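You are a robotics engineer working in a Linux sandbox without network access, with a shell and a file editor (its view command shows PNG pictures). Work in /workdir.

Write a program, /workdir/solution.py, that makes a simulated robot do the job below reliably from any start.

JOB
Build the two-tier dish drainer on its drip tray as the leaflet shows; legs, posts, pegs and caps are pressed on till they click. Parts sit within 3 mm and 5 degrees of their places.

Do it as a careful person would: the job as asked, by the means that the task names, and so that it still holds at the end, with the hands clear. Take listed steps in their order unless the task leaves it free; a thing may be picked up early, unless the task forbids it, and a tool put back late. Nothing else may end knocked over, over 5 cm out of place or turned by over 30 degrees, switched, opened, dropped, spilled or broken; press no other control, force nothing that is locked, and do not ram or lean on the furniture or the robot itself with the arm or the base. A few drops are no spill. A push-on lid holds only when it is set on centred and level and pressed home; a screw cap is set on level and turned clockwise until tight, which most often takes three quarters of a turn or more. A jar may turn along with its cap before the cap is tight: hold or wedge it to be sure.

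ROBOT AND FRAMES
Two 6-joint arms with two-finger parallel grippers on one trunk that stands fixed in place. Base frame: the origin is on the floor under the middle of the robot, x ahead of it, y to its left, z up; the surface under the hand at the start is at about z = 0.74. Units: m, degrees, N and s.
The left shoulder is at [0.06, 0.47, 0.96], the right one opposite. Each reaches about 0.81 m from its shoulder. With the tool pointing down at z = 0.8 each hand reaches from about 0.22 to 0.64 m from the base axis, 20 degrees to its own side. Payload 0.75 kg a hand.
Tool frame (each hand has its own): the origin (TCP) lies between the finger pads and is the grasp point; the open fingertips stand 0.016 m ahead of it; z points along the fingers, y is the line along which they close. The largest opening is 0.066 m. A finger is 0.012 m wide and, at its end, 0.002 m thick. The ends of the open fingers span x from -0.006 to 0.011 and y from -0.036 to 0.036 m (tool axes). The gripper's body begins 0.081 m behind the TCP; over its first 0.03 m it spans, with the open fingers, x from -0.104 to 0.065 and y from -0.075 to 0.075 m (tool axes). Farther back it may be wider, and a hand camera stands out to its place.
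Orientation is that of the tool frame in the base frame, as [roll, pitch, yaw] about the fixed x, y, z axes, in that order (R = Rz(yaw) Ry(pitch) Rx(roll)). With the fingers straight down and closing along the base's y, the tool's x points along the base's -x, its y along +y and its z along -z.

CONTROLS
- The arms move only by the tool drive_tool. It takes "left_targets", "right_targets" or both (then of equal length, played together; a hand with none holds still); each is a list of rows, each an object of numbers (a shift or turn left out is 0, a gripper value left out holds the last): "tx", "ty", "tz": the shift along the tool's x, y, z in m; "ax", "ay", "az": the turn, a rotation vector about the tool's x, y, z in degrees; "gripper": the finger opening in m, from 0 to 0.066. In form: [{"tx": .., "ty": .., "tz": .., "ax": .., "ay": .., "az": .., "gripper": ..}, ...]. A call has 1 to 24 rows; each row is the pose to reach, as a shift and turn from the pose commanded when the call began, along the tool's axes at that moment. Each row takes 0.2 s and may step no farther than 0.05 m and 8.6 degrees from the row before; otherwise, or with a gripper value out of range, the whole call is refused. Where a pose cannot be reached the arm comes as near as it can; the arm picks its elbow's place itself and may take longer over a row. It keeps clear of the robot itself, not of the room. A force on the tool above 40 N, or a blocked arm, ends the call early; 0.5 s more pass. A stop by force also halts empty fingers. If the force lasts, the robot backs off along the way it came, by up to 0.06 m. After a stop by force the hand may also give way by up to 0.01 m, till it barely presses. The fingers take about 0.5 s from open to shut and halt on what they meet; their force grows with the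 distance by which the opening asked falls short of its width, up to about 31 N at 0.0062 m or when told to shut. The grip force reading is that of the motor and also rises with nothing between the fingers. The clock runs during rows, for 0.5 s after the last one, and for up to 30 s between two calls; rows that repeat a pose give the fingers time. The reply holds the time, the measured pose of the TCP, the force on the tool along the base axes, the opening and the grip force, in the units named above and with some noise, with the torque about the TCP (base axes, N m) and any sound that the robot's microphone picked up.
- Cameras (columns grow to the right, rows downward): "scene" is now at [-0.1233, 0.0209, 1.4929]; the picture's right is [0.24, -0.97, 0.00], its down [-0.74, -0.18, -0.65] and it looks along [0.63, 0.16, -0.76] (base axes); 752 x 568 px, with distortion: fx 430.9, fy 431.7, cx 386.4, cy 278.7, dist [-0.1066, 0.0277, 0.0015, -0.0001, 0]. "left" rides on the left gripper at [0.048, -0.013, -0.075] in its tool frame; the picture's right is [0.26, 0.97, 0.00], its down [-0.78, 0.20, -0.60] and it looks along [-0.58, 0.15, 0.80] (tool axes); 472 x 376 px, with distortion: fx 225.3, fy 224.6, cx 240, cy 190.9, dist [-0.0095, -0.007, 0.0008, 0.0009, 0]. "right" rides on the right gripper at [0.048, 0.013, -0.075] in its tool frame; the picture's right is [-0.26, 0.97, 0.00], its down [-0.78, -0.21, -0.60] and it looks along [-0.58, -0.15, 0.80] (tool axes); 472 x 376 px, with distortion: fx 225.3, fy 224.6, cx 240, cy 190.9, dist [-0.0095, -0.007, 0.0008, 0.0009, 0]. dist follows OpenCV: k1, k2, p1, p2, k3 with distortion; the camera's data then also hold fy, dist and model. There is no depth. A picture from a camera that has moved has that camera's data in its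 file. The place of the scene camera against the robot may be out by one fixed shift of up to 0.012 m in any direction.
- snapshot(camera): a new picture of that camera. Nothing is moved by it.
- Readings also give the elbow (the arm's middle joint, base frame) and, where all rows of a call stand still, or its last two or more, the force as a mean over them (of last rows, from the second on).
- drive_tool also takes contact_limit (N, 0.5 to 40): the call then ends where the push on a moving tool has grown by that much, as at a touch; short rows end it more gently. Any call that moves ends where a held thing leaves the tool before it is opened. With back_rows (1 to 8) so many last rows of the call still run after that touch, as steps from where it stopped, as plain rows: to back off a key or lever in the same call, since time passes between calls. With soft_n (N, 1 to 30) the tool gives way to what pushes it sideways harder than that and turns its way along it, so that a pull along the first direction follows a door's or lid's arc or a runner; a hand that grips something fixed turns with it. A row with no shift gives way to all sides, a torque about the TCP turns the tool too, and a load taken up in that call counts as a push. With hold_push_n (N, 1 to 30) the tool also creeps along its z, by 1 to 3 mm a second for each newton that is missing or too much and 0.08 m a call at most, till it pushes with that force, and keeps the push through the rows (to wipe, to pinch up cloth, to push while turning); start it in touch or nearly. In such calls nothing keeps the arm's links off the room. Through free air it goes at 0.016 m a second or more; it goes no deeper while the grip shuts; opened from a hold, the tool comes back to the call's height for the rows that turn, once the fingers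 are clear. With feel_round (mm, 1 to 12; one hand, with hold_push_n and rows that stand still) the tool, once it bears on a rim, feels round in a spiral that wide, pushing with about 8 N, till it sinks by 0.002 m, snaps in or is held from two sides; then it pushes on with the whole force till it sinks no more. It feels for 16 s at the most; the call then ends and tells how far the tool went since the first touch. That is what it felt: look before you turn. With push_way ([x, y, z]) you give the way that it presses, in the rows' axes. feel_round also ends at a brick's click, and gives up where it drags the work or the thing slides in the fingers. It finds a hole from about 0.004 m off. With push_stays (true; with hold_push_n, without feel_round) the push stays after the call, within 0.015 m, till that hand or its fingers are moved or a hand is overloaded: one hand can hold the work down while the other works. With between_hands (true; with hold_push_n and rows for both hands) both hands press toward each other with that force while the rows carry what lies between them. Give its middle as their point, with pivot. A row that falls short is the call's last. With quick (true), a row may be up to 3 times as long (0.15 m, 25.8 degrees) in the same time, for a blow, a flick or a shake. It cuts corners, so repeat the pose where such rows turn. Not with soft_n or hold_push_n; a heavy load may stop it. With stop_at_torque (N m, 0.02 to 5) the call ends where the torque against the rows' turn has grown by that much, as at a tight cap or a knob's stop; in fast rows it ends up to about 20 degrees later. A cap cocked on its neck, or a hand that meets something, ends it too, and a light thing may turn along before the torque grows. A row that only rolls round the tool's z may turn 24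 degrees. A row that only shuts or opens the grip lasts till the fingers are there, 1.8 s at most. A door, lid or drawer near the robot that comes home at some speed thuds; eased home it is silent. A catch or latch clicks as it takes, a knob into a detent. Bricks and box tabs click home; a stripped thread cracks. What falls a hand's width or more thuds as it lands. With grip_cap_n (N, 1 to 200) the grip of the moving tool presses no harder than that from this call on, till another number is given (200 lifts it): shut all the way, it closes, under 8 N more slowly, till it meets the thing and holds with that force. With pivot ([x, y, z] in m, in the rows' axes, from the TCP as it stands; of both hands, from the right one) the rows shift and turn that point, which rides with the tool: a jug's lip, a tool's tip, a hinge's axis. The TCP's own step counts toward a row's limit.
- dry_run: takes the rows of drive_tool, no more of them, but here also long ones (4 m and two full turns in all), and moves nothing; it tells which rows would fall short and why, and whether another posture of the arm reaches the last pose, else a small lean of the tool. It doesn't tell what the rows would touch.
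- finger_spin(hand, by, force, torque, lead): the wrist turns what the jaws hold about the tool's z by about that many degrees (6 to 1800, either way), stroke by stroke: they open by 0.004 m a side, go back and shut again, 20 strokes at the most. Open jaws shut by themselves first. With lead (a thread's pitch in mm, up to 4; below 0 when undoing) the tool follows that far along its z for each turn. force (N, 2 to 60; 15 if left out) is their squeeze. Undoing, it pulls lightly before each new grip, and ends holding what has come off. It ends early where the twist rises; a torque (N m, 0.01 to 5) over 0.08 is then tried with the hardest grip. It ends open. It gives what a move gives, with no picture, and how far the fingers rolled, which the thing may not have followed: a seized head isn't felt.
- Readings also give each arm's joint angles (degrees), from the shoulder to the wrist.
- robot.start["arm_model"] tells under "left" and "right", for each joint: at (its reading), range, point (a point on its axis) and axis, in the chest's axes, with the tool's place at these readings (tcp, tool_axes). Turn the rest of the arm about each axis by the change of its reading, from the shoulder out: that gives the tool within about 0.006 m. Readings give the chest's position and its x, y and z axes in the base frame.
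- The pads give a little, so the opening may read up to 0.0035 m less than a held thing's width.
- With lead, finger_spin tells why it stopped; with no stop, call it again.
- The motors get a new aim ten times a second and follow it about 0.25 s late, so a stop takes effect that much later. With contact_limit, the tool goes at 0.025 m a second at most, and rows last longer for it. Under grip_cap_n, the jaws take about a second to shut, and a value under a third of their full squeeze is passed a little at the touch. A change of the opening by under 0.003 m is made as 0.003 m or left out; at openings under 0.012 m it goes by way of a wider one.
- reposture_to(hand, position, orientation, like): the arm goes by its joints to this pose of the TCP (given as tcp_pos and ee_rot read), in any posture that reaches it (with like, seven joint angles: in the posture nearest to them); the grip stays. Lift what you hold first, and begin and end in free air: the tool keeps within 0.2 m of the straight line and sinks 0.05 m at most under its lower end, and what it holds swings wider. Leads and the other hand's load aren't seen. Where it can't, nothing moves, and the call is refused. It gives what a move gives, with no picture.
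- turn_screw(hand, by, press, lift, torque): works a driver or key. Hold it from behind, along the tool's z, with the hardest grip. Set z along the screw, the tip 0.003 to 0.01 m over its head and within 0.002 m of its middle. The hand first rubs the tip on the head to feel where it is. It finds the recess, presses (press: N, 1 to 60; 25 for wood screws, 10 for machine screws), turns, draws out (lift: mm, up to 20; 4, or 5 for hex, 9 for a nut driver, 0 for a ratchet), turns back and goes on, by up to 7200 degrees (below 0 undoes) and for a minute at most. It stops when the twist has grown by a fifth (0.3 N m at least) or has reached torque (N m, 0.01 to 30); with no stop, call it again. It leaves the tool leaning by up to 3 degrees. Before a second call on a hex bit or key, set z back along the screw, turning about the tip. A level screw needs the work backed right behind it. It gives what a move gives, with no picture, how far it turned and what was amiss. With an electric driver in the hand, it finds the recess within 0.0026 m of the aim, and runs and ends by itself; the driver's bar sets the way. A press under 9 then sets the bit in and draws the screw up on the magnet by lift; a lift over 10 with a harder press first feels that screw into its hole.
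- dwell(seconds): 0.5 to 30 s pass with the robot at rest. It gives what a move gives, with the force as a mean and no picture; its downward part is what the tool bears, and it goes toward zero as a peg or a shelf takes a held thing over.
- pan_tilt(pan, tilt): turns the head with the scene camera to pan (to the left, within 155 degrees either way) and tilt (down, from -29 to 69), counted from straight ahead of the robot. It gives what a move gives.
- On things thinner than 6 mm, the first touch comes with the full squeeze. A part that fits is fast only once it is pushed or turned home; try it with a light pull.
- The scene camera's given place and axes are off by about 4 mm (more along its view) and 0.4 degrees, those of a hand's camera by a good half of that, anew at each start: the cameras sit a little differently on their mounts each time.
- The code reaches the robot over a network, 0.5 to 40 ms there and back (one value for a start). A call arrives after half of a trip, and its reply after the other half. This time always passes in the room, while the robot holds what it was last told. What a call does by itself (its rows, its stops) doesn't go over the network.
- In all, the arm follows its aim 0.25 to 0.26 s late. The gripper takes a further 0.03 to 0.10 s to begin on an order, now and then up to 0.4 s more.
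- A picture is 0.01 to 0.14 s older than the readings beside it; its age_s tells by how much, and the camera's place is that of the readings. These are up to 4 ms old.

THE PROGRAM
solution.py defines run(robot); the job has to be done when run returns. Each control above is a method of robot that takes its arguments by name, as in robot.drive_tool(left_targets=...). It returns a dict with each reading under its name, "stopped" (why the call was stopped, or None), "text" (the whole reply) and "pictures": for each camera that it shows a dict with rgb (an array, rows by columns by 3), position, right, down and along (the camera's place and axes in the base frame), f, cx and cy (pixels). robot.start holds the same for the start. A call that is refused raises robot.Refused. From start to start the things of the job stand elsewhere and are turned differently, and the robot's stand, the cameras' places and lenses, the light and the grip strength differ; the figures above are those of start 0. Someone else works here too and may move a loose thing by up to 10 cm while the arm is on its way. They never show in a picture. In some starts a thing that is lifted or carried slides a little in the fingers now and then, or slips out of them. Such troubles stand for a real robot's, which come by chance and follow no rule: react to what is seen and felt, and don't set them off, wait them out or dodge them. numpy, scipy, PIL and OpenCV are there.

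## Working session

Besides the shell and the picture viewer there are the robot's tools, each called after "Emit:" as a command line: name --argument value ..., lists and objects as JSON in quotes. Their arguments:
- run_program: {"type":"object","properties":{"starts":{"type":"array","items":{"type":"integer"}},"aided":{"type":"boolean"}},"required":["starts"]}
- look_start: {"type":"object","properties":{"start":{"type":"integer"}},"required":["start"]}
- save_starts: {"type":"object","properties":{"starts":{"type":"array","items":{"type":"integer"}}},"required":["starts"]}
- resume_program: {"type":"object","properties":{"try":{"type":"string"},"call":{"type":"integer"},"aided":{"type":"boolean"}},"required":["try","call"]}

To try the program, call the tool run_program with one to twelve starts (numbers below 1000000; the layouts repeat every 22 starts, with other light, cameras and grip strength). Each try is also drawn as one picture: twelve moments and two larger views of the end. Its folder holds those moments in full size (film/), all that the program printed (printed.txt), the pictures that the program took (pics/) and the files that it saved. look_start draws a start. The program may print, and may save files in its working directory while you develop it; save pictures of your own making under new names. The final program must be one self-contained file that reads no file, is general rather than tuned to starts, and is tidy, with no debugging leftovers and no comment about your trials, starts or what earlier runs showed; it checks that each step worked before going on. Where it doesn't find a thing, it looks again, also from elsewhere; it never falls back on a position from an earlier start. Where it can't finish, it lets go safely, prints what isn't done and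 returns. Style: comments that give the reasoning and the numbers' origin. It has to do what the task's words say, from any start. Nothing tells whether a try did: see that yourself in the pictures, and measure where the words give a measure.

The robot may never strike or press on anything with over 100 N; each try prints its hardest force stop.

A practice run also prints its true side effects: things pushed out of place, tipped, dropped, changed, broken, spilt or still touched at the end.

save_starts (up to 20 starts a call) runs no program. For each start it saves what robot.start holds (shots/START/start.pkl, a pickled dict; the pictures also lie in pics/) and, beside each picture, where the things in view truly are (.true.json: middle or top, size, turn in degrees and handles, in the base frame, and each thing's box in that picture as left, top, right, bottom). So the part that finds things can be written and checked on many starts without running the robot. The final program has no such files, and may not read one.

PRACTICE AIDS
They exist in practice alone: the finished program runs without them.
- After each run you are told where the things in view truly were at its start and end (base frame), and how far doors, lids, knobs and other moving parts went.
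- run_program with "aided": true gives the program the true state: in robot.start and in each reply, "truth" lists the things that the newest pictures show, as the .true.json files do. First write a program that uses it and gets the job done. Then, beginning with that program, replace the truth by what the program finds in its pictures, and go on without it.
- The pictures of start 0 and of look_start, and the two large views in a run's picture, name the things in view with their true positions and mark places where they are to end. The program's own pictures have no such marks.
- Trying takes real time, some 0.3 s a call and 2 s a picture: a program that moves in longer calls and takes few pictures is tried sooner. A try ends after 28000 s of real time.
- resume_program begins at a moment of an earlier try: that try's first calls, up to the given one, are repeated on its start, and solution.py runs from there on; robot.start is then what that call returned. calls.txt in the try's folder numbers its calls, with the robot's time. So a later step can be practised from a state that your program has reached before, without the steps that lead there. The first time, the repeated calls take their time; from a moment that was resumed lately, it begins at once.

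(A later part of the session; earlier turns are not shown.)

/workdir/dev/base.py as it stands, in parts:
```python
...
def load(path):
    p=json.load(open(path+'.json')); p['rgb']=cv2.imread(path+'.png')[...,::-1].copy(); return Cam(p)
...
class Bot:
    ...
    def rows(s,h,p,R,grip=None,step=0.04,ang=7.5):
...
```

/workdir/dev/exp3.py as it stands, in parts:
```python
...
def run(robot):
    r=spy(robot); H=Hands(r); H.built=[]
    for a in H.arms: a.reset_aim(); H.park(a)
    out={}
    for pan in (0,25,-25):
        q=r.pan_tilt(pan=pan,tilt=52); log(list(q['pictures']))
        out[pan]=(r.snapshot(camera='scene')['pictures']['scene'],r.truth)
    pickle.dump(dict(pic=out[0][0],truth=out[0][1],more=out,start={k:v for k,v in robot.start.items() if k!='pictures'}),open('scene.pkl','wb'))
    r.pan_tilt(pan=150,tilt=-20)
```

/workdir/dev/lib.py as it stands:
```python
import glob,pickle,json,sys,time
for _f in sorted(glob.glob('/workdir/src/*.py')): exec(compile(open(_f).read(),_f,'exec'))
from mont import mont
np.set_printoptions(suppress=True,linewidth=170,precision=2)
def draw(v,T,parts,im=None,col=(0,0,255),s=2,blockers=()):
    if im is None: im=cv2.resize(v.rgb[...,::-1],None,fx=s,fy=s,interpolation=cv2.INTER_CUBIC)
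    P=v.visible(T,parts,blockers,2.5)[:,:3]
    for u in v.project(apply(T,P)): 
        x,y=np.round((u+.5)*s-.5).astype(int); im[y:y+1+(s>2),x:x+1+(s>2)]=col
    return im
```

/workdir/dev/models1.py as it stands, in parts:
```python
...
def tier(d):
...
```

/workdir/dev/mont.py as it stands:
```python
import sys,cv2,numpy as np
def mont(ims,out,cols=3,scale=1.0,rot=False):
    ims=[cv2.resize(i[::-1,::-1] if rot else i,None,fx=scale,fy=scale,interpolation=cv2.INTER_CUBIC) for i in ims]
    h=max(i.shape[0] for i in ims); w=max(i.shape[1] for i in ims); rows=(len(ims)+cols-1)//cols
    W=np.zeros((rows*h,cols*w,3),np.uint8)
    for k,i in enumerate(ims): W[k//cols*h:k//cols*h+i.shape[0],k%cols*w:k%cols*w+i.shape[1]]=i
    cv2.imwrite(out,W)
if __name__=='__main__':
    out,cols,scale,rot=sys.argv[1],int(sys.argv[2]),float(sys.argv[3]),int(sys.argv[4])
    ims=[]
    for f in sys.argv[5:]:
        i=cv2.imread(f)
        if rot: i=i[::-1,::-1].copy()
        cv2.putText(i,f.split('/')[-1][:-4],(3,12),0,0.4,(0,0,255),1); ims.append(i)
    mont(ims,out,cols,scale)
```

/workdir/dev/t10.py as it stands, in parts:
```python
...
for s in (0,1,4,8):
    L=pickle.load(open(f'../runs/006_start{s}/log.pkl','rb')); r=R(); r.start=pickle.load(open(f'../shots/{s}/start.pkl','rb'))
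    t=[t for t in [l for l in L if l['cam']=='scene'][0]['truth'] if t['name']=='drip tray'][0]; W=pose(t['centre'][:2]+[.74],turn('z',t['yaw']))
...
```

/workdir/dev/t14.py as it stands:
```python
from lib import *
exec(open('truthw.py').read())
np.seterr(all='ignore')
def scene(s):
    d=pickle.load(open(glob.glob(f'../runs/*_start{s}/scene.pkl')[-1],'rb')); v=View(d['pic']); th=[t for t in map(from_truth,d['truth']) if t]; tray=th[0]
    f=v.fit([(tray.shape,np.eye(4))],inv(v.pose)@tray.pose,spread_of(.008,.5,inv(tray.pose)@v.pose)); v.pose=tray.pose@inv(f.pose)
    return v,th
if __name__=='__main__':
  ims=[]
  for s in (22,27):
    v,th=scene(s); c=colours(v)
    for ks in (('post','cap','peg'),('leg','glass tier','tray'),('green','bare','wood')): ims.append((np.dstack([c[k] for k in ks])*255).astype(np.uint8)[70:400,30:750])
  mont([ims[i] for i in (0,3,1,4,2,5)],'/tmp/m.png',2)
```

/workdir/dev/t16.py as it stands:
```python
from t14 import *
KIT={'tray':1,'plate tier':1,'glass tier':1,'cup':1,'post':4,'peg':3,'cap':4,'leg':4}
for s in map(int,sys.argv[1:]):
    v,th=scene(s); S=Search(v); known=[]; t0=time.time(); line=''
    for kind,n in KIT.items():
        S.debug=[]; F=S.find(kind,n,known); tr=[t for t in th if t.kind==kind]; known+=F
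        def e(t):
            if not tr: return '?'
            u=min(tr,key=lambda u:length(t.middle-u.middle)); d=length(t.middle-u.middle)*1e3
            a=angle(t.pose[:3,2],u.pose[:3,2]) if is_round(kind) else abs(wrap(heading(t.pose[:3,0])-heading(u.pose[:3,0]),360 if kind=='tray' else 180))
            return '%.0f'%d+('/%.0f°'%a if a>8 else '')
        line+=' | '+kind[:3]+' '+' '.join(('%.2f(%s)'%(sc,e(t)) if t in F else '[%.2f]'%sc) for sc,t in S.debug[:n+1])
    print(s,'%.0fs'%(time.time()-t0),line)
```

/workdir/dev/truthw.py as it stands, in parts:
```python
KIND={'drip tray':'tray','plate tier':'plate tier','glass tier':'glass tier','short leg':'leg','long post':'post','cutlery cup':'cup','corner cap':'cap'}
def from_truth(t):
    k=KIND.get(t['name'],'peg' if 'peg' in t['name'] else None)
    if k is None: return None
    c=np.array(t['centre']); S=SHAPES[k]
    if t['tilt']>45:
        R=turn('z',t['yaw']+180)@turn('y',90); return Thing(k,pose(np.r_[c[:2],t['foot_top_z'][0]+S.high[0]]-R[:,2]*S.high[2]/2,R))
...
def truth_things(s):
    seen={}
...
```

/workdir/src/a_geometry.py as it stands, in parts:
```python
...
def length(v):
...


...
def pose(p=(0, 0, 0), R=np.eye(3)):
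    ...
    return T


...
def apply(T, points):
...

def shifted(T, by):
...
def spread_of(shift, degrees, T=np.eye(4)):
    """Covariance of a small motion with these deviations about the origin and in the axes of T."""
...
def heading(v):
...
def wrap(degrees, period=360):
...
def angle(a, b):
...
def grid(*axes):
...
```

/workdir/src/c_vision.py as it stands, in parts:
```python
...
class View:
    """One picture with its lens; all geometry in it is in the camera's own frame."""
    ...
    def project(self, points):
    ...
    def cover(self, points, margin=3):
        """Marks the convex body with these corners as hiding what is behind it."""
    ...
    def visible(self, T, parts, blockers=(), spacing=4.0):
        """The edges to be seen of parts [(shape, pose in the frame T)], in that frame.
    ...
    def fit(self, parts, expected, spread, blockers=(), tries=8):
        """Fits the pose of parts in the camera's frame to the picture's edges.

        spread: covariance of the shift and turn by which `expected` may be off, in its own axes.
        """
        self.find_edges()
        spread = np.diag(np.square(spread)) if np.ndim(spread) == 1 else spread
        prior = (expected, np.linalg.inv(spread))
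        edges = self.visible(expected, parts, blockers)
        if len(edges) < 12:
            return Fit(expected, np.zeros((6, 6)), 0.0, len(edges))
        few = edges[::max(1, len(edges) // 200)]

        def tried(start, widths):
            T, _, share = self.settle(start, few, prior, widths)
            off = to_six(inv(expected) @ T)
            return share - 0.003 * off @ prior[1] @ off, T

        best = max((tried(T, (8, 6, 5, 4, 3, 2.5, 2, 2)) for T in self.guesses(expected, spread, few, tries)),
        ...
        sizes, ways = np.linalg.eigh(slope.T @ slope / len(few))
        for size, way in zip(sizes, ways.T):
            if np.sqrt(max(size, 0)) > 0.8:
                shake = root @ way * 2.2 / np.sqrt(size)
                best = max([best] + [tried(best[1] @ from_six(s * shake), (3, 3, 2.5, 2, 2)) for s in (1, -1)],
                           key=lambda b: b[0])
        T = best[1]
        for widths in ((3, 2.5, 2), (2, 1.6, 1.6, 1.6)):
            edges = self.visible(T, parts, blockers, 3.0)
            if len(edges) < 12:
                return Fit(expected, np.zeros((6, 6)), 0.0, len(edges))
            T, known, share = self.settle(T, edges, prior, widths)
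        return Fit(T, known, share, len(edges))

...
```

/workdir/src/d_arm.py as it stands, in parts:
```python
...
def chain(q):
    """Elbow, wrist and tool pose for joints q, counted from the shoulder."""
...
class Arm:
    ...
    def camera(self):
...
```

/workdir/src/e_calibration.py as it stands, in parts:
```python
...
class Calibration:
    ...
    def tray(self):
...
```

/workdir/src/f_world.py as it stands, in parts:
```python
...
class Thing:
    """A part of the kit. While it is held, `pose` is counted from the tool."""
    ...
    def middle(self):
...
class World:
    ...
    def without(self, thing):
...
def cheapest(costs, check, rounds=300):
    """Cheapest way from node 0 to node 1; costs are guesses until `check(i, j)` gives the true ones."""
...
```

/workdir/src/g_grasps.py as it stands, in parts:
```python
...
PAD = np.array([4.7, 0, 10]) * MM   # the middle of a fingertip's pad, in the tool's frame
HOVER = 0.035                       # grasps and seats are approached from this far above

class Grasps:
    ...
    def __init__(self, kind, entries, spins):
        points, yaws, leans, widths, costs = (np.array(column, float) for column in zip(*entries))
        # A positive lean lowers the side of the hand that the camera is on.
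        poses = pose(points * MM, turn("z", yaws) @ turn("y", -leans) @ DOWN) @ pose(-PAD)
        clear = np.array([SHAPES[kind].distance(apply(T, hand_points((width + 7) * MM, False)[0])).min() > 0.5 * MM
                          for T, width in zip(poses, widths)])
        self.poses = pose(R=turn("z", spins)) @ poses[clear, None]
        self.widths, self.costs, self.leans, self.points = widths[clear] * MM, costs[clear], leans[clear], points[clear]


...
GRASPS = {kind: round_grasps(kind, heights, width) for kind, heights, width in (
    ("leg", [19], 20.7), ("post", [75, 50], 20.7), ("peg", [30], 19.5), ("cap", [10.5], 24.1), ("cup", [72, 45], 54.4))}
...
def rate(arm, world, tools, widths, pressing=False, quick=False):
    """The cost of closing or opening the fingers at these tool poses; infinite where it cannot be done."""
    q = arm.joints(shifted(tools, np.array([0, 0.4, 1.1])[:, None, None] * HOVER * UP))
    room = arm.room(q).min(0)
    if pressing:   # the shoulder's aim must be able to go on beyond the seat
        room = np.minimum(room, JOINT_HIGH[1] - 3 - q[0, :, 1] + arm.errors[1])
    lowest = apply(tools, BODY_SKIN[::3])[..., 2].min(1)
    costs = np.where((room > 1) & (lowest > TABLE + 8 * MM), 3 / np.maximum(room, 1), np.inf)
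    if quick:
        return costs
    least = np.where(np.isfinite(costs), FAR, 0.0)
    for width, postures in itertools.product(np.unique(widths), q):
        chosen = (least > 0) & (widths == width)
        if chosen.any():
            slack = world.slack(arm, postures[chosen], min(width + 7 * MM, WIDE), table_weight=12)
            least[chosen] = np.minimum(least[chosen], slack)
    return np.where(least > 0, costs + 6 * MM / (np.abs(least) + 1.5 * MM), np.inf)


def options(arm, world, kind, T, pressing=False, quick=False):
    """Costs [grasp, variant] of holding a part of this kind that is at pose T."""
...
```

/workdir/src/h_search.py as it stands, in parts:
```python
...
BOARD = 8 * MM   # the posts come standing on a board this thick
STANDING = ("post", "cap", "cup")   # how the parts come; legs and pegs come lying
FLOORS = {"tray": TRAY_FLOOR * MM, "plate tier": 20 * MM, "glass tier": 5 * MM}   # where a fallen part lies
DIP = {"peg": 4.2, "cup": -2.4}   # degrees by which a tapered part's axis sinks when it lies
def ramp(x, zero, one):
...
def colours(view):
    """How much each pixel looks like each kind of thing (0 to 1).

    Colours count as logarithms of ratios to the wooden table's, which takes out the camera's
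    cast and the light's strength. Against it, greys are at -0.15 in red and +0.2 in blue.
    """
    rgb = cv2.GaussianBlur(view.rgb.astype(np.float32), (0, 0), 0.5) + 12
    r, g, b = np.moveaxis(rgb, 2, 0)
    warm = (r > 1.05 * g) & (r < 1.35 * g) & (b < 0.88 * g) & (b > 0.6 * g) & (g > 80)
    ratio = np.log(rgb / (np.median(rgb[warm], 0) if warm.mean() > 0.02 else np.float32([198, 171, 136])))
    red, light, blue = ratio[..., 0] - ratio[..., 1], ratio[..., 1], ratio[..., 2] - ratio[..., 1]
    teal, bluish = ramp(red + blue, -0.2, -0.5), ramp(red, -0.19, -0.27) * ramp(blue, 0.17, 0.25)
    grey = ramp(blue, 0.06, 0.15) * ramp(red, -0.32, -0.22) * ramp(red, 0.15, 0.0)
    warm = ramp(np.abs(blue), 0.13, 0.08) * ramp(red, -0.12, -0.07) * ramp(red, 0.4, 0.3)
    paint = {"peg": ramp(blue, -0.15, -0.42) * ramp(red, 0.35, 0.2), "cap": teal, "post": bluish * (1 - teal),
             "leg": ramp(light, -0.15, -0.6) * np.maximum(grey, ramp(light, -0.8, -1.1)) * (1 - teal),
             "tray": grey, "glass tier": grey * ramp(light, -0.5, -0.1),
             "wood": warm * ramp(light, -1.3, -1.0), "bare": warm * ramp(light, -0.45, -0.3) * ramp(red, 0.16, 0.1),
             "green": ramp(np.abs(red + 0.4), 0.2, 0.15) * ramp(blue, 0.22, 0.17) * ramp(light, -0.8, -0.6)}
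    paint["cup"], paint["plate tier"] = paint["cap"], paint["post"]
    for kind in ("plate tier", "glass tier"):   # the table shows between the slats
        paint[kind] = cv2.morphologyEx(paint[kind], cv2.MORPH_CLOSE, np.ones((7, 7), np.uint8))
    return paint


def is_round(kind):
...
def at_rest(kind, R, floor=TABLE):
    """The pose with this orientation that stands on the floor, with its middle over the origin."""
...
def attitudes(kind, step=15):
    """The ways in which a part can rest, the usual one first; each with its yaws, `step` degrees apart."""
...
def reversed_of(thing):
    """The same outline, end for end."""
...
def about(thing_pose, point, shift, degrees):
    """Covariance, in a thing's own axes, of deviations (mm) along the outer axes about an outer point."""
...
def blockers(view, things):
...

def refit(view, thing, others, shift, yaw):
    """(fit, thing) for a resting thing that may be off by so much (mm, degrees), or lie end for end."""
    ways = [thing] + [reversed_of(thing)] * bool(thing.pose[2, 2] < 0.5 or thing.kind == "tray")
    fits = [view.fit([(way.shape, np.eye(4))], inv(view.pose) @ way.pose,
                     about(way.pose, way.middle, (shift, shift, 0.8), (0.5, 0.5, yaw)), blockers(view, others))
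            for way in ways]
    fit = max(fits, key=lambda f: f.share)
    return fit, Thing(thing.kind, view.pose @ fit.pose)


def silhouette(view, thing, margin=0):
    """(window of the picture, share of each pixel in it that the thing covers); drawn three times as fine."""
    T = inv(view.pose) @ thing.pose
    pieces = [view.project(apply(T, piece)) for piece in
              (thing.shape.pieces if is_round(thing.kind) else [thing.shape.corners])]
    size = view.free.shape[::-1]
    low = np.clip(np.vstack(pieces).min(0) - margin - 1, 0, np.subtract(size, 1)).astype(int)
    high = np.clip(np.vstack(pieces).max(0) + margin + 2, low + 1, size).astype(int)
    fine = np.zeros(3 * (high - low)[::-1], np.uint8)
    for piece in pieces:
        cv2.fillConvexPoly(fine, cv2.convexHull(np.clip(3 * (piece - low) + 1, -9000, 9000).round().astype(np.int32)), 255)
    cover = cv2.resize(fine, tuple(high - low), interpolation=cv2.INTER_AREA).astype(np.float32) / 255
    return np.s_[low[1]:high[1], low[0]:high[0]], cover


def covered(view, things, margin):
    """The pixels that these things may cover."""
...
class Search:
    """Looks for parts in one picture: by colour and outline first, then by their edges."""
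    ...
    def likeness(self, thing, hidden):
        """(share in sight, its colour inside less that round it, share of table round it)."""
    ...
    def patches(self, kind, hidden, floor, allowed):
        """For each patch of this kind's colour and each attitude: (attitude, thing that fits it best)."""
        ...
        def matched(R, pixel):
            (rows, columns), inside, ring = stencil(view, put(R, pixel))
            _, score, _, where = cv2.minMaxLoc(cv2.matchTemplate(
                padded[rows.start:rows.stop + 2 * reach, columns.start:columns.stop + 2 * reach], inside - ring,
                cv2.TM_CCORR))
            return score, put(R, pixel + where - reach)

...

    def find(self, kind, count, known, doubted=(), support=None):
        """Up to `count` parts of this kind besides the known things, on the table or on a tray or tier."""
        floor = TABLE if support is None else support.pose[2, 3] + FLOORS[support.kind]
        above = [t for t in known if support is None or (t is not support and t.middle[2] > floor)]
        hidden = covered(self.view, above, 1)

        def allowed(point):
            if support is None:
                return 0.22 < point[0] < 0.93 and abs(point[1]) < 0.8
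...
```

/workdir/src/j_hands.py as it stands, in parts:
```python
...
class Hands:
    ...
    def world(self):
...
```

```bash
cd /workdir; python3 - <<'E'
s=open('src/h_search.py').read()
s=s.replace('''    teal, bluish = ramp(red + blue, -0.2, -0.5), ramp(red, -0.19, -0.27) * ramp(blue, 0.17, 0.25)
''','''    teal = ramp(red + blue, -0.2, -0.5) * ramp(red, -0.1, -0.3)
    bluish = ramp(red, -0.19, -0.27) * ramp(blue, 0.17, 0.25)
''')
s=s.replace('''            _, score, _, where = cv2.minMaxLoc(cv2.matchTemplate(
                padded[rows.start:rows.stop + 2 * reach, columns.start:columns.stop + 2 * reach], inside - ring,
                cv2.TM_CCORR))
''','''            scores = cv2.matchTemplate(padded[rows.start:rows.stop + 2 * reach, columns.start:columns.stop + 2 * reach],
                                       inside - ring, cv2.TM_CCORR)
            # The outline has to keep the patch's own pixel inside, or it would jump to a neighbour.
            u, v = pixel - (columns.start, rows.start)
            keeps = np.pad(inside, reach)[v:v + 2 * reach + 1, u:u + 2 * reach + 1][::-1, ::-1] > 0
            _, score, _, where = cv2.minMaxLoc(scores, keeps.astype(np.uint8))
''')
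open('src/h_search.py','w').write(s)
s=open('src/c_vision.py').read()
s=s.replace('''        edges = self.visible(expected, parts, blockers)
        if len(edges) < 12:
''','''        edges, spacing = self.visible(expected, parts, blockers), 3.0
        if len(edges) < 50:   # a small or distant thing
            edges, spacing = self.visible(expected, parts, blockers, 1.5), 1.5
        if len(edges) < 12:
''').replace("edges = self.visible(T, parts, blockers, 3.0)","edges = self.visible(T, parts, blockers, spacing)")
open('src/c_vision.py','w').write(s)
E
cd dev; cat >> t16.py <<'E'
    im=None
    for t in known: im=draw(v,inv(v.pose)@t.pose,[(t.shape,np.eye(4))],im)
    for sc,t in S.debug[:6]:
        if t not in known: im=draw(v,inv(v.pose)@t.pose,[(t.shape,np.eye(4))],im,(0,255,0))
    cv2.imwrite(f'/tmp/s{s}.png',im[300:800,300:1300])
E
python3 t16.py 44 45 46 47 48 49 & python3 t16.py 50 51 52 53 54 > /tmp/o2; wait; cat /tmp/o2; python3 mont.py /tmp/m.png 2 1 0 /tmp/s45.png /tmp/s46.png /tmp/s52.png /tmp/s54.png
```

```text
44 14s  | tra 1.48(0) [0.86] | pla 1.27(4) | gla 1.45(3) | cup 1.48(1) [0.43] | pos 1.24(4) 1.22(4) 1.20(5) 1.12(7) [0.55] | peg 1.46(?) 1.32(?) 1.10(?) | cap 1.49(2) 1.45(2) 1.43(3) 1.42(4) | leg 1.41(2) 1.28(3) 1.26(4) 1.14(2) [0.34]
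45 9s  | tra 1.43(0) [0.86] | pla 1.42(4) | gla 1.51(5) | cup 1.59(3) | pos 1.42(6) 1.35(4) 1.33(4) 1.30(5) [0.72] | peg 1.34(?) 1.21(?) 0.99(?) | cap 1.60(3) 1.60(3) 1.59(1) 1.57(1) | leg 1.52(2) 1.50(4) 1.43(0) 1.08(2/180°) [0.55]
46 11s  | tra 1.46(0) [0.79] | pla 1.39(2) | gla 1.44(0) | cup 1.55(1) [0.44] | pos 1.34(4) 1.31(2) 1.29(3) 1.28(3) [0.63] | peg 1.42(?) 1.23(?) 1.13(?) | cap 1.62(2) 1.62(1) 1.57(1) 1.56(2) | leg 1.45(1) 1.44(2) 1.44(1) 1.33(1) [0.29]
47 14s  | tra 1.45(0) [0.94] | pla 1.34(1) [0.25] | gla 1.46(2) | cup 1.62(1) | pos 1.36(3) 1.31(1) 1.31(1) 1.25(1) | peg 1.60(?) 1.38(?) 1.19(?) | cap 1.63(2) 1.61(1) 1.60(2) 1.53(1) | leg 1.50(1) 1.39(2) 1.32(1) 1.05(2/174°) [0.40]
48 17s  | tra 1.53(0) [0.83] | pla 1.39(2) | gla 1.43(4) | cup 1.62(4) [0.48] | pos 1.34(5) 1.32(3) 1.27(4) 1.26(4) [0.93] | peg 1.46(?) 1.43(?) 0.95(?) [0.37] | cap 1.59(2) 1.57(1) 1.56(2) 1.55(2) | leg 1.51(2) 1.47(3) 1.44(3) 1.33(3) [0.44]
49 15s  | tra 1.45(0) [0.88] | pla 1.31(1) | gla 1.51(1) | cup 1.59(2) [0.51] | pos 1.41(4) 1.32(4) 1.30(4) 1.28(5) [0.78] | peg 1.32(?) 1.32(?) [0.69] | cap 1.63(2) 1.56(2) 1.55(1) 1.53(2) | leg 1.42(1) 1.35(1) 1.34(2) 1.29(1) [0.52]
50 12s  | tra 1.45(0) [0.88] | pla 1.30(3) [0.28] | gla 1.47(3) | cup 1.54(2) [0.57] | pos 1.36(5) 1.35(6) 1.33(4) 1.33(4) [0.54] | peg 1.64(?) 1.29(?) 1.09(?) | cap 1.62(1) 1.62(2) 1.60(3) 1.57(2) | leg 1.43(0) 1.34(5) 1.34(2) 1.29(3) [0.68]
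51 11s  | tra 1.54(0) [0.78] | pla 1.32(2) | gla 1.47(0) | cup 1.61(1) [0.50] | pos 1.33(2) 1.29(1) 1.23(2) 1.23(2) [0.54] | peg 1.25(?) 1.11(?) 1.04(?) [0.43] | cap 1.63(1) 1.63(1) 1.63(1) 1.62(1) | leg 1.42(1) 1.38(1) 1.35(1) 1.32(2) [0.47]
52 12s  | tra 1.43(0) [0.61] | pla 1.30(3) | gla 1.55(3) | cup 1.54(4) | pos 1.41(3) 1.40(3) 1.39(4) 1.36(3) [0.73] | peg 1.43(?) 1.34(?) 1.33(?) | cap 1.57(3) 1.55(0) 1.55(2) 1.54(3) | leg 1.48(1) 1.45(2) 1.27(1) 1.11(5/179°) [0.59]
53 12s  | tra 1.47(0) [0.80] | pla 1.34(1) | gla 1.54(3) | cup 1.61(1) | pos 1.39(2) 1.37(3) 1.29(1) 1.26(1) [0.54] | peg 1.35(?) 1.18(?) 1.07(?) | cap 1.57(2) 1.57(1) 1.57(1) 1.54(1) | leg 1.36(0) 1.33(1) 1.29(1) 1.19(1) [0.56]
54 14s  | tra 1.51(0) [0.94] | pla 1.31(1) | gla 1.45(2) | cup 1.58(2) | pos 1.41(2) 1.40(1) 1.37(2) 1.34(2) [0.49] | peg 1.46(?) 1.38(?) 1.14(?) | cap 1.61(3) 1.60(1) 1.60(1) 1.59(2) | leg 1.53(2) 1.38(2) 1.37(1) 1.30(1) [0.40]
```

View /tmp/m.png

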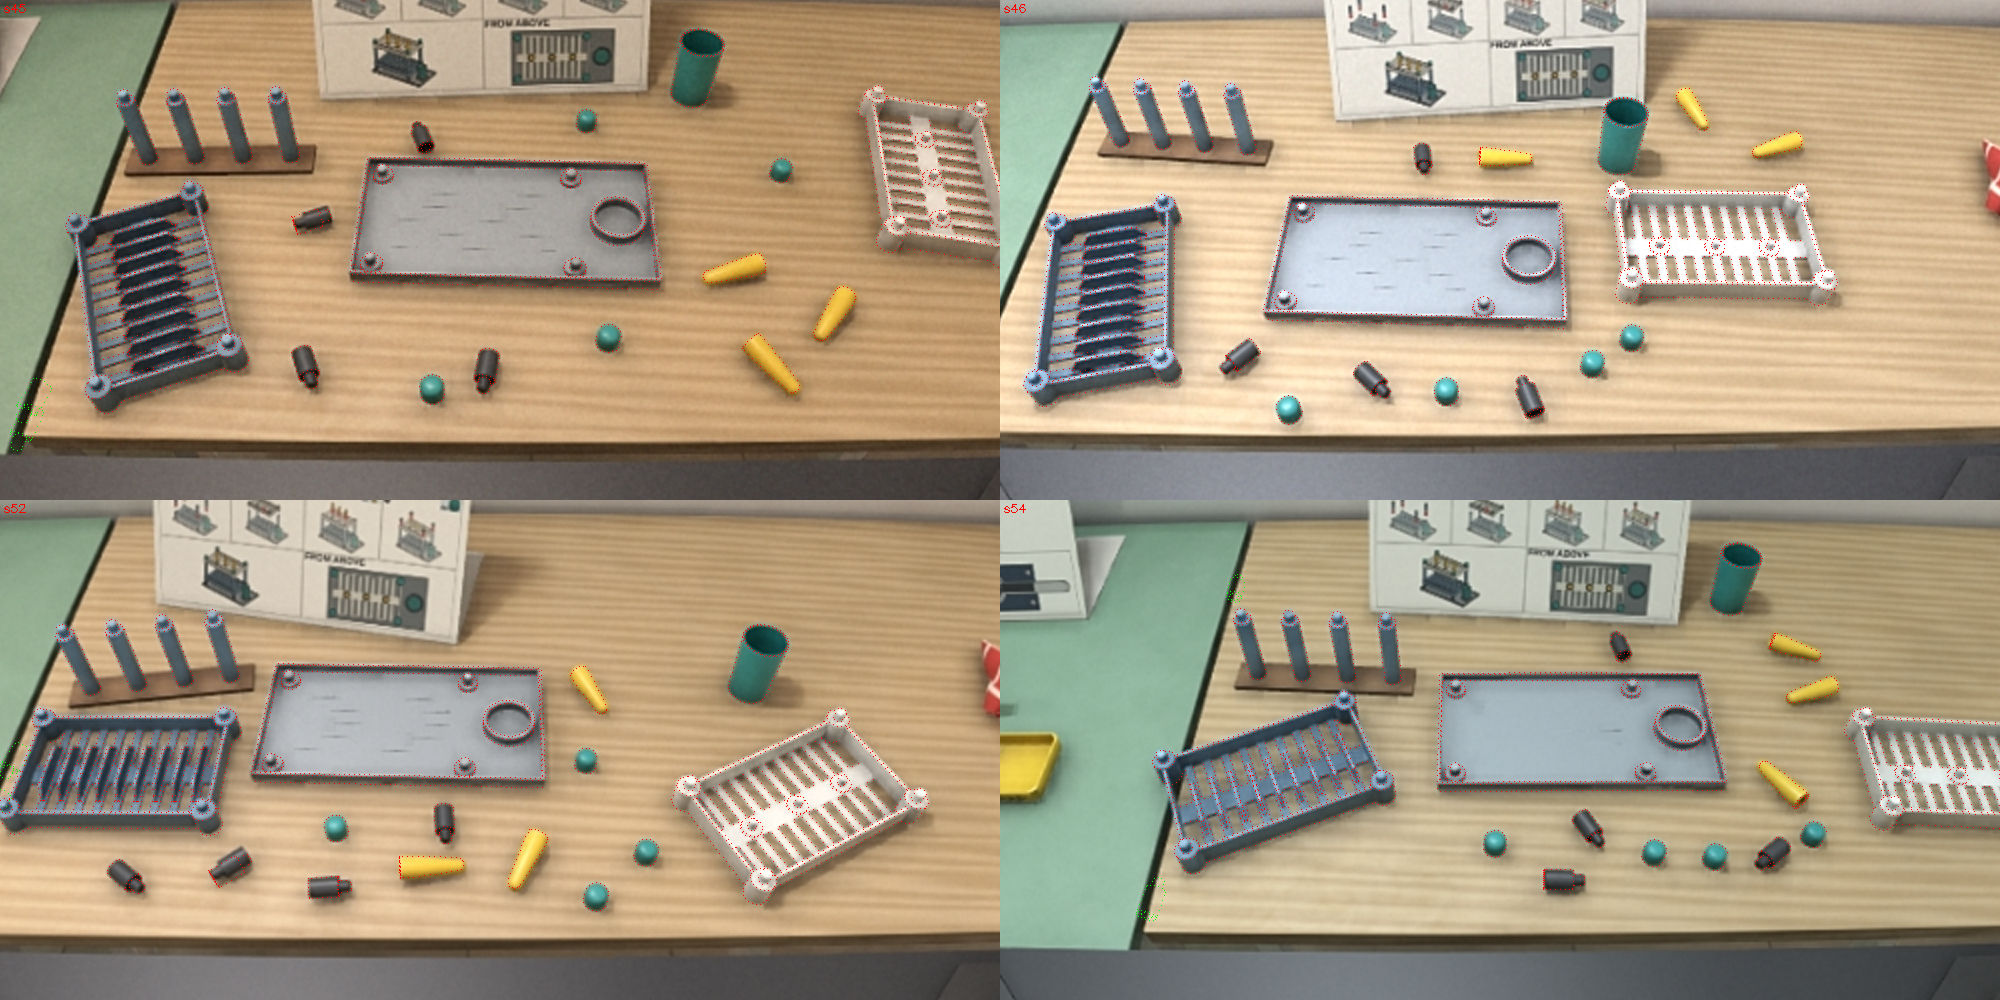

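```bash
cd /workdir; python3 - <<'E'
s=open('src/h_search.py').read()
a=s.index('def refit'); b=s.index('def silhouette')
s=s[:a]+s[b:]
s=s[:s.index('    def find(self')]
s+='''    def refit(self, thing, others, shift, yaw):
        """(share of its edges found, thing) for one that may be off by so much (mm, degrees) or end for end."""
        view, hidden, fitted = self.view, covered(self.view, others, 1), []
        for way in [thing] + [reversed_of(thing)] * bool(thing.pose[2, 2] < 0.5 or thing.kind == "tray"):
            spread = about(way.pose, way.middle, (shift, shift, 0.8), (0.5, 0.5, yaw))
            fit = view.fit([(way.shape, np.eye(4))], inv(view.pose) @ way.pose, spread, blockers(view, others))
            fitted.append((fit.share, Thing(way.kind, view.pose @ fit.pose)))
        return max(fitted, key=lambda f: f[0] + 2 * self.likeness(f[1], hidden)[1])

    def misses(self, thing, others):
        """Whether the thing's place is in sight and does not show it."""
        seen, colour, _ = self.likeness(thing, covered(self.view, others, 1))
        return seen > 0.6 and colour < 0.25

    def find(self, kind, count, known, doubted=(), support=None):
        """Up to `count` parts of this kind besides the known things, on the table or on a tray or tier."""
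        floor = TABLE if support is None else support.pose[2, 3] + FLOORS[support.kind]
        above = [t for t in known if support is None or (t is not support and t.middle[2] > floor)]
        hidden = covered(self.view, above, 1)

        def allowed(point):
            if support is None:
                return 0.22 < point[0] < 0.93 and abs(point[1]) < 0.8
            return (np.abs(apply(inv(support.pose), point)) < support.shape.high)[:2].all()

        def merit(thing, attitude):
            seen, colour, table = self.likeness(thing, hidden)
            # Posts and tiers may stand before anything; small things before a leaflet are its drawings.
            fits = ramp(table, 0.25, 0.6) if support is None and kind in ("leg", "cap", "peg") else 1
            doubts = sum(t.kind == kind and length(t.middle - thing.middle) < 0.012 for t in doubted)
            # From one side a standing part looks much like one that lies pointing away: the usual way wins.
            return colour * fits * ramp(seen, 0, 0.4) - 0.2 * attitude - 0.25 * doubts

        rated = [(merit(thing, i), i, thing) for i, thing in self.patches(kind, hidden, floor, allowed)]
        tried, fitted, found = [], [], []
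        for score, attitude, thing in sorted(rated, key=lambda r: -r[0]):
            if score > 0.1 and len(tried) < 2 * count + 2 and all(length(thing.middle - t) > 0.008 for t in tried):
                tried.append(thing.middle)
                share, thing = self.refit(thing, above, 3 if is_round(kind) else 9, 6)
                fitted.append((merit(thing, attitude) + share, thing))
        for score, thing in sorted(fitted, key=lambda f: -f[0]):
            if score > 0.85 and len(found) < count and self.likeness(thing, covered(self.view, found, 0))[0] > 0.6:
                found.append(thing)
                thing.score = score
        return found


class Clutter:
    """All else on the table (leaflets, towel, other kits), from one picture of the scene camera.

    The picture has no depth. Wherever it does not show the table, a column is taken to stand,
    as high as the picture allows; 0.34 m at most, which is over the leaflets' tops.
    """
    CELL, LOW, SIZE = 0.008, np.array([0.2, -0.9, TABLE]), (90, 226, 50)

    def __init__(self, search, things):
        view, paint = search.view, search.paint
        explained = covered(view, things, 2) | (view.free == 0)
        odd = (np.maximum(paint["wood"], paint["green"]) < 0.4) & ~explained
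        odd = ndimage.binary_opening(odd, np.ones((5, 5)))   # not the seam between the tables, nor blurred rims
        cells = self.LOW + self.CELL * np.moveaxis(np.indices(self.SIZE), 0, -1)
        u, v = np.moveaxis(view.project(apply(inv(view.pose), cells.reshape(-1, 3))), -1, 0)

        def at(picture):
            return ndimage.map_coordinates(np.uint8(picture), [v, u], order=0).reshape(self.SIZE) > 0

        on_table = cells[..., 0, 0] > 0.26
        heights = np.cumprod(at(odd | explained), 2).sum(2) * self.CELL * at(odd)[..., 0] * on_table
        # A leaflet goes on behind a cup that hides its foot.
        heights = np.minimum(ndimage.grey_closing(heights, (1, 11)), 0.34)
        board = at(ndimage.binary_opening(paint["board"] > 0.5, np.ones((3, 3))))[..., 0] & on_table
        solid = cells[..., 2] - TABLE < np.maximum(heights, BOARD * ndimage.binary_closing(board, np.ones((5, 5))))[..., None]
        self.gaps = np.minimum(ndimage.distance_transform_edt(~solid) * self.CELL, FAR)
        self.bare = at((paint["wood"] > 0.4) | explained)[..., 0] & (cells[..., 0, 0] > 0.24)

    def distance(self, points):
        cells = np.maximum((points - self.LOW) / self.CELL, (-9, -9, 0)).T
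        return ndimage.map_coordinates(self.gaps, cells, order=1, cval=FAR) - 1 * MM

    def over_wood(self, points):
        return ndimage.map_coordinates(np.uint8(self.bare), ((points - self.LOW) / self.CELL).T[:2], order=0) > 0
'''
s=s.replace('''"bare": warm * ramp(light, -0.45, -0.3) * ramp(red, 0.16, 0.1),''','''"board": warm * ramp(light, -0.35, -0.5) * ramp(red, 0.08, 0.14),''')
open('src/h_search.py','w').write(s)
E
cd dev; cat > t18.py <<'E'
from t14 import *
KIT={'tray':1,'plate tier':1,'glass tier':1,'cup':1,'post':4,'peg':3,'cap':4,'leg':4}
for s in map(int,sys.argv[1:]):
    v,th=scene(s); S=Search(v); known=[]; t0=time.time(); line=''
    for kind,n in KIT.items():
        F=S.find(kind,n,known); tr=[t for t in th if t.kind==kind]; known+=F
        if len(F)<n: line+=' missing '+kind
        for t in F:
            if tr:
                u=min(tr,key=lambda u:length(t.middle-u.middle)); d=length(t.middle-u.middle)*1e3
                a=angle(t.pose[:3,2],u.pose[:3,2]) if is_round(kind) else abs(wrap(heading(t.pose[:3,0])-heading(u.pose[:3,0]),360 if kind=='tray' else 180))
                if d>7 or a>10: line+=' %s %.0fmm %.0f°'%(kind,d,a)
    t1=time.time(); C=Clutter(S,known)
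    print(s,'%.0fs %.1fs'%(t1-t0,time.time()-t1),'least %.2f'%min(t.score for t in known),line)
    pickle.dump(([(t.kind,t.pose) for t in known],C.gaps.astype(np.float32),C.bare),open(f'/tmp/w{s%22}.pkl','wb'))
    h=(C.gaps==0).sum(2); im=cv2.applyColorMap(np.uint8(np.sqrt(h/43)*255),cv2.COLORMAP_JET); im[(h==0)]=(60,60,60); im[(h==0)&C.bare]=(150,190,220)
    im=cv2.resize(im,None,fx=3,fy=3,interpolation=cv2.INTER_NEAREST)
    for t in known: cv2.polylines(im,[cv2.convexHull(((apply(t.pose,t.shape.corners)-C.LOW)/C.CELL*3+1)[:,1::-1].astype(np.int32))],True,(0,0,0))
    cv2.imwrite(f'/tmp/s{s}.png',im[::-1,::-1])
E
python3 t18.py 44 45 46 47 48 49 & python3 t18.py 50 51 52 53 54 > /tmp/o2; wait; cat /tmp/o2; python3 mont.py /tmp/m.png 2 1 0 /tmp/s4[4-9].png /tmp/s5[0-1].png
```

```text
44 15s 0.4s least 1.10  post 7mm 0°
45 11s 0.4s least 0.99 
46 12s 0.5s least 1.13 
47 14s 0.4s least 1.07 
48 17s 0.4s least 1.01 
49 14s 0.4s least 1.28  missing peg
50 13s 0.4s least 1.26 
51 13s 0.3s least 1.04 
52 13s 0.5s least 1.17 
53 12s 0.4s least 1.07 
54 14s 0.4s least 1.14 
```

View /tmp/m.png

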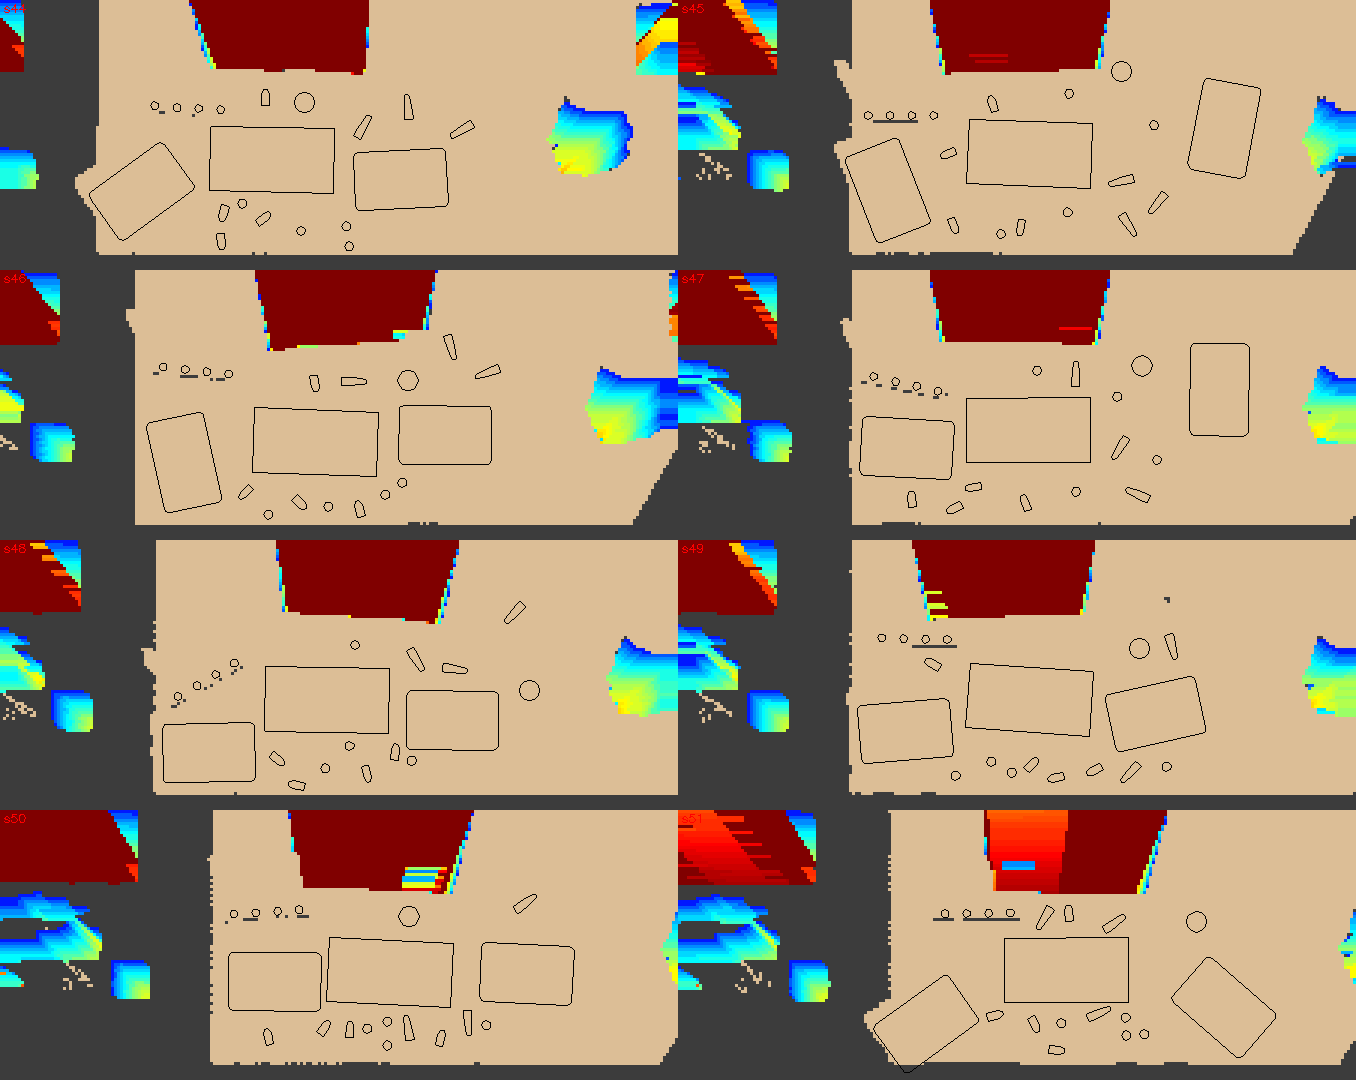

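```bash
cd /workdir; python3 - <<'E'
s=open('src/h_search.py').read()
s=s.replace(''' "board": warm * ramp(light, -0.35, -0.5) * ramp(red, 0.08, 0.14),''','')
s=s.replace('''        odd = ndimage.binary_opening(odd, np.ones((5, 5)))   # not the seam between the tables, nor blurred rims
''','''        # Blurred rims and the seam between the tables drop out; a leaflet's drawings are filled in.
        odd = ndimage.binary_closing(ndimage.binary_opening(odd, np.ones((5, 5))), np.ones((13, 13)))
''')
a=s.index("        board = at("); b=s.index("        self.gaps =")
s=s[:a]+'''        for post in things:
            if post.kind == "post":   # their board is the table's colour; it is 0.045 m wide, the posts 0.058 m apart
                heights = np.maximum(heights, BOARD * (length((cells[:, :, 0] - post.middle)[..., :2]) < 0.036))
        solid = cells[..., 2] - TABLE < heights[..., None] + 1e-6 * np.sign(heights[..., None])
'''+s[b:]
s=s.replace("solid = cells[..., 2] - TABLE < heights[..., None] + 1e-6 * np.sign(heights[..., None])","solid = cells[..., 2] - TABLE < 1.01 * heights[..., None]")
s=s.replace("(shift, shift, 0.8), (0.5, 0.5, yaw))",'(shift, shift, 4 if way.kind == "post" else 0.8), (0.5, 0.5, yaw))')
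open('src/h_search.py','w').write(s)
s=open('src/g_grasps.py').read()
s=s.replace("(width + 7) * MM","width * MM + CLEAR").replace("min(width + 7 * MM, WIDE)","min(width + CLEAR, WIDE)")
s=s.replace('''HOVER = 0.035 ''','''CLEAR = 8 * MM                      # the fingers open this much wider than what they take
HOVER = 0.035 ''')
open('src/g_grasps.py','w').write(s)
E
cat > src/i_plans.py <<'E'
# ---------------------------------------------------------------- planning

def seats(points, z):
    return [pose(np.array([x, y, z]) * MM) for x, y in points]


RACK = CORNERS + (RACK_X, 0)
LOWER_Z = STUD_SEAT + LEG_RISE
UPPER_Z = LOWER_Z + TIER_RISE + POST_RISE
# The leaflet's steps 2 to 8, each with its seats in the tray's frame.
STEPS = {
    "leg": seats(RACK, STUD_SEAT), "plate tier": seats([(RACK_X, 0)], LOWER_Z), "cup": seats([(RING_X, 0)], TRAY_FLOOR),
    "post": seats(RACK, LOWER_Z + TIER_RISE), "glass tier": seats([(RACK_X, 0)], UPPER_Z),
    "peg": seats([(RACK_X + k * PEG_PITCH, 0) for k in (-1, 0, 1)], UPPER_Z + PEG_SEAT),
    "cap": seats(RACK, UPPER_Z + TIER_RISE),
}
PRESSED = ("leg", "post", "peg", "cap")
REGRASP = 6.0   # what it costs to put a part down and take it anew, against about 3 for a fair grasp


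def holds(arms, world, kind, T, pressing=False, quick=False):
    """The cost of each hold (an arm with a grasp) on a part at T."""
    return np.concatenate([options(arm, world, kind, T, pressing, quick).min(1) for arm in arms])


def free_places(world, kind):
    """[(cost, pose)] for resting a part on the open table; the more room round it, the cheaper."""
    ways = np.concatenate(attitudes(kind, 30 if is_round(kind) else 15)[:1 if kind in ("cap", "cup") else 2])
    pitch, least = (0.05, 0.025) if is_round(kind) else (0.03, 0.01)
    spots = grid(np.arange(0.28, 0.65, pitch), np.arange(-0.6, 0.61, pitch), [0])
    places = []
    for R in ways:
        T = shifted(at_rest(kind, R), spots)
        points = apply(T, SKINS[kind][::1 if is_round(kind) else 3])
        flat = points.reshape(-1, 3)
        room = (world.distance(flat) * world.clutter.over_wood(flat)).reshape(points.shape[:2]).min(1)
        # A standing post falls over easily.
        places += [(0.04 / r + 3 * (kind == "post" and R[2, 2] > 0.9), P) for r, P in zip(room, T) if r > least]
    return places


class Transfer:
    """Finds the ways to bring a loose thing somewhere else, if need be by way of places on the table."""

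    def __init__(self, arms, world, thing):
        self.arms, self.world, self.thing, self.grasps = arms, world.without(thing), thing, GRASPS[thing.kind]
        self.first = holds(arms, self.world, thing.kind, thing.pose) + np.tile(self.grasps.costs, len(arms))

    def hold(self, h):
        return self.arms[h // len(self.grasps.costs)], h % len(self.grasps.costs)

    def way(self, last, stop=False):
        """(cost, [(arm, grasp, place)]) to end in a hold with the costs `last`; place None is the goal.

        With `stop`, the way has to lead over at least one place on the table.
        """
        kind, count = self.thing.kind, len(self.first)
        if not np.isfinite(self.first.min() + last.min()):
            return np.inf, None
        if not stop and (self.first + last).min() < self.first.min() + last.min() + REGRASP:
            return (self.first + last).min(), [(*self.hold(np.argmin(self.first + last)), None)]
        places = free_places(self.world, kind)
        rough = np.array([holds(self.arms, None, kind, T, quick=True) for _, T in places]).reshape(-1, count)
        near = np.array([cost + length(T[:2, 3] - self.thing.pose[:2, 3]) for cost, T in places])
        # Nodes: start, goal, the holds as first taken, the holds as taken again, the places.
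        first, again, rest = np.s_[2:2 + count], np.s_[2 + count:2 + 2 * count], np.s_[2 + 2 * count:]
        costs = np.full((2 + 2 * count + len(places),) * 2, np.inf)
        costs[0, first], costs[first, 1], costs[again, 1] = self.first, np.inf if stop else last, last
        costs[first, rest] = costs[again, rest] = rough.T + near + REGRASP
        costs[rest, again] = rough + np.tile(self.grasps.costs, len(self.arms))

        def check(i, j):
            if min(i, j) < 2:
                return costs[i, j]
            h, n = (min(i, j) - 2) % count, max(i, j) - 2 - 2 * count
            arm, k = self.hold(h)
            tools = places[n][1] @ self.grasps.poses[k]
            return costs[i, j] - rough[n, h] + rate(arm, self.world, tools, self.grasps.widths[k]).min()

        nodes, cost = cheapest(costs, check)
        if nodes is None:
            return np.inf, None
        return cost, [(*self.hold((h - 2) % count), None if n == 1 else places[n - 2 - 2 * count][1])
                      for h, n in zip(nodes[1::2], nodes[2::2])]
E
python3 - <<'E'
s=open('/workdir/src/g_grasps.py').read()
s=s.replace('''    least = np.where(np.isfinite(costs), FAR, 0.0)
''','''    least = np.where(np.isfinite(costs), FAR, 0.0)
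''')
s=s.replace('''    costs = np.where((room > 1) & (lowest > TABLE + 8 * MM), 3 / np.maximum(room, 1), np.inf)
    if quick:
        return costs
''','''    costs = np.where((room > 1) & (lowest > TABLE + 8 * MM), 3 / np.maximum(room, 1), np.inf)
    if quick:
        return costs + 0.5
''')
open('/workdir/src/g_grasps.py','w').write(s)
E
cd dev; cat > t18b.py <<'E'
# worlds for layouts 11..21 from the start pictures (truth + detected pegs), clutter from the picture
from t14 import *
for s in range(11,22):
    d=pickle.load(open(f'../shots/{s}/start.pkl','rb')); v=View(d['pictures']['scene']); th=truth_things(s); tray=[t for t in th if t.kind=='tray'][0]
    class R: start=d
    for n in ('left','right'):
        a=Arm(R,n); e,w,T=chain(a.q); pts=[np.array([0,0,-.15]),np.zeros(3),e,w,T[:3,3]]
        for p,q in zip(pts,pts[1:]): v.cover(apply(inv(v.pose),np.vstack([p+grid(*[(-.09,.09)]*3),q+grid(*[(-.09,.09)]*3)])+a.origin))
    fr=v.free.copy(); v.free[:]=1
    f=v.fit([(tray.shape,np.eye(4))],inv(v.pose)@tray.pose,spread_of(.008,.5,inv(tray.pose)@v.pose)); v.pose=tray.pose@inv(f.pose)
    S=Search(v)
    for kind,seats in STEPS.items():
        n=len(seats)-sum(t.kind==kind for t in th)
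        if n: th+=S.find(kind,n,th)
    v.free[:]=fr; C=Clutter(S,th); print(s,len(th),{k:len(x)-sum(t.kind==k for t in th) for k,x in STEPS.items() if len(x)!=sum(t.kind==k for t in th)})
    th.sort(key=lambda t:t.kind!='tray')
    pickle.dump(([(t.kind,t.pose) for t in th],C.gaps.astype(np.float32),C.bare),open(f'/tmp/w{s%22}.pkl','wb'))
E
python3 t18b.py & python3 t18.py 44 45 46 47 48 49 50 51 52 53 54 > /tmp/o2; wait; cat /tmp/o2 | cut -c1-60
```

```text
11 19 {}
12 17 {'peg': 2}
13 19 {}
14 18 {'peg': 1}
15 17 {'peg': 2}
16 17 {'peg': 2}
17 19 {}
18 19 {}
19 19 {}
20 19 {}
21 18 {'peg': 1}
44 17s 0.4s least 1.10  post 8mm 0° post 7mm 0° post 9mm 0°
45 12s 0.4s least 0.99  post 9mm 0° post 10mm 0°
46 12s 0.4s least 1.13  post 9mm 0°
47 12s 0.4s least 1.07  post 9mm 0°
48 14s 0.4s least 1.01  post 8mm 0° post 8mm 0°
49 13s 0.3s least 1.28  post 8mm 0° post 8mm 0° post 8mm 0° 
50 11s 0.3s least 1.26  post 10mm 0° post 9mm 0° post 8mm 0°
51 10s 0.3s least 1.04 
52 13s 0.4s least 1.17  post 7mm 0°
53 13s 0.4s least 1.07  post 7mm 0° post 10mm 0°
54 16s 0.5s least 1.14 
```

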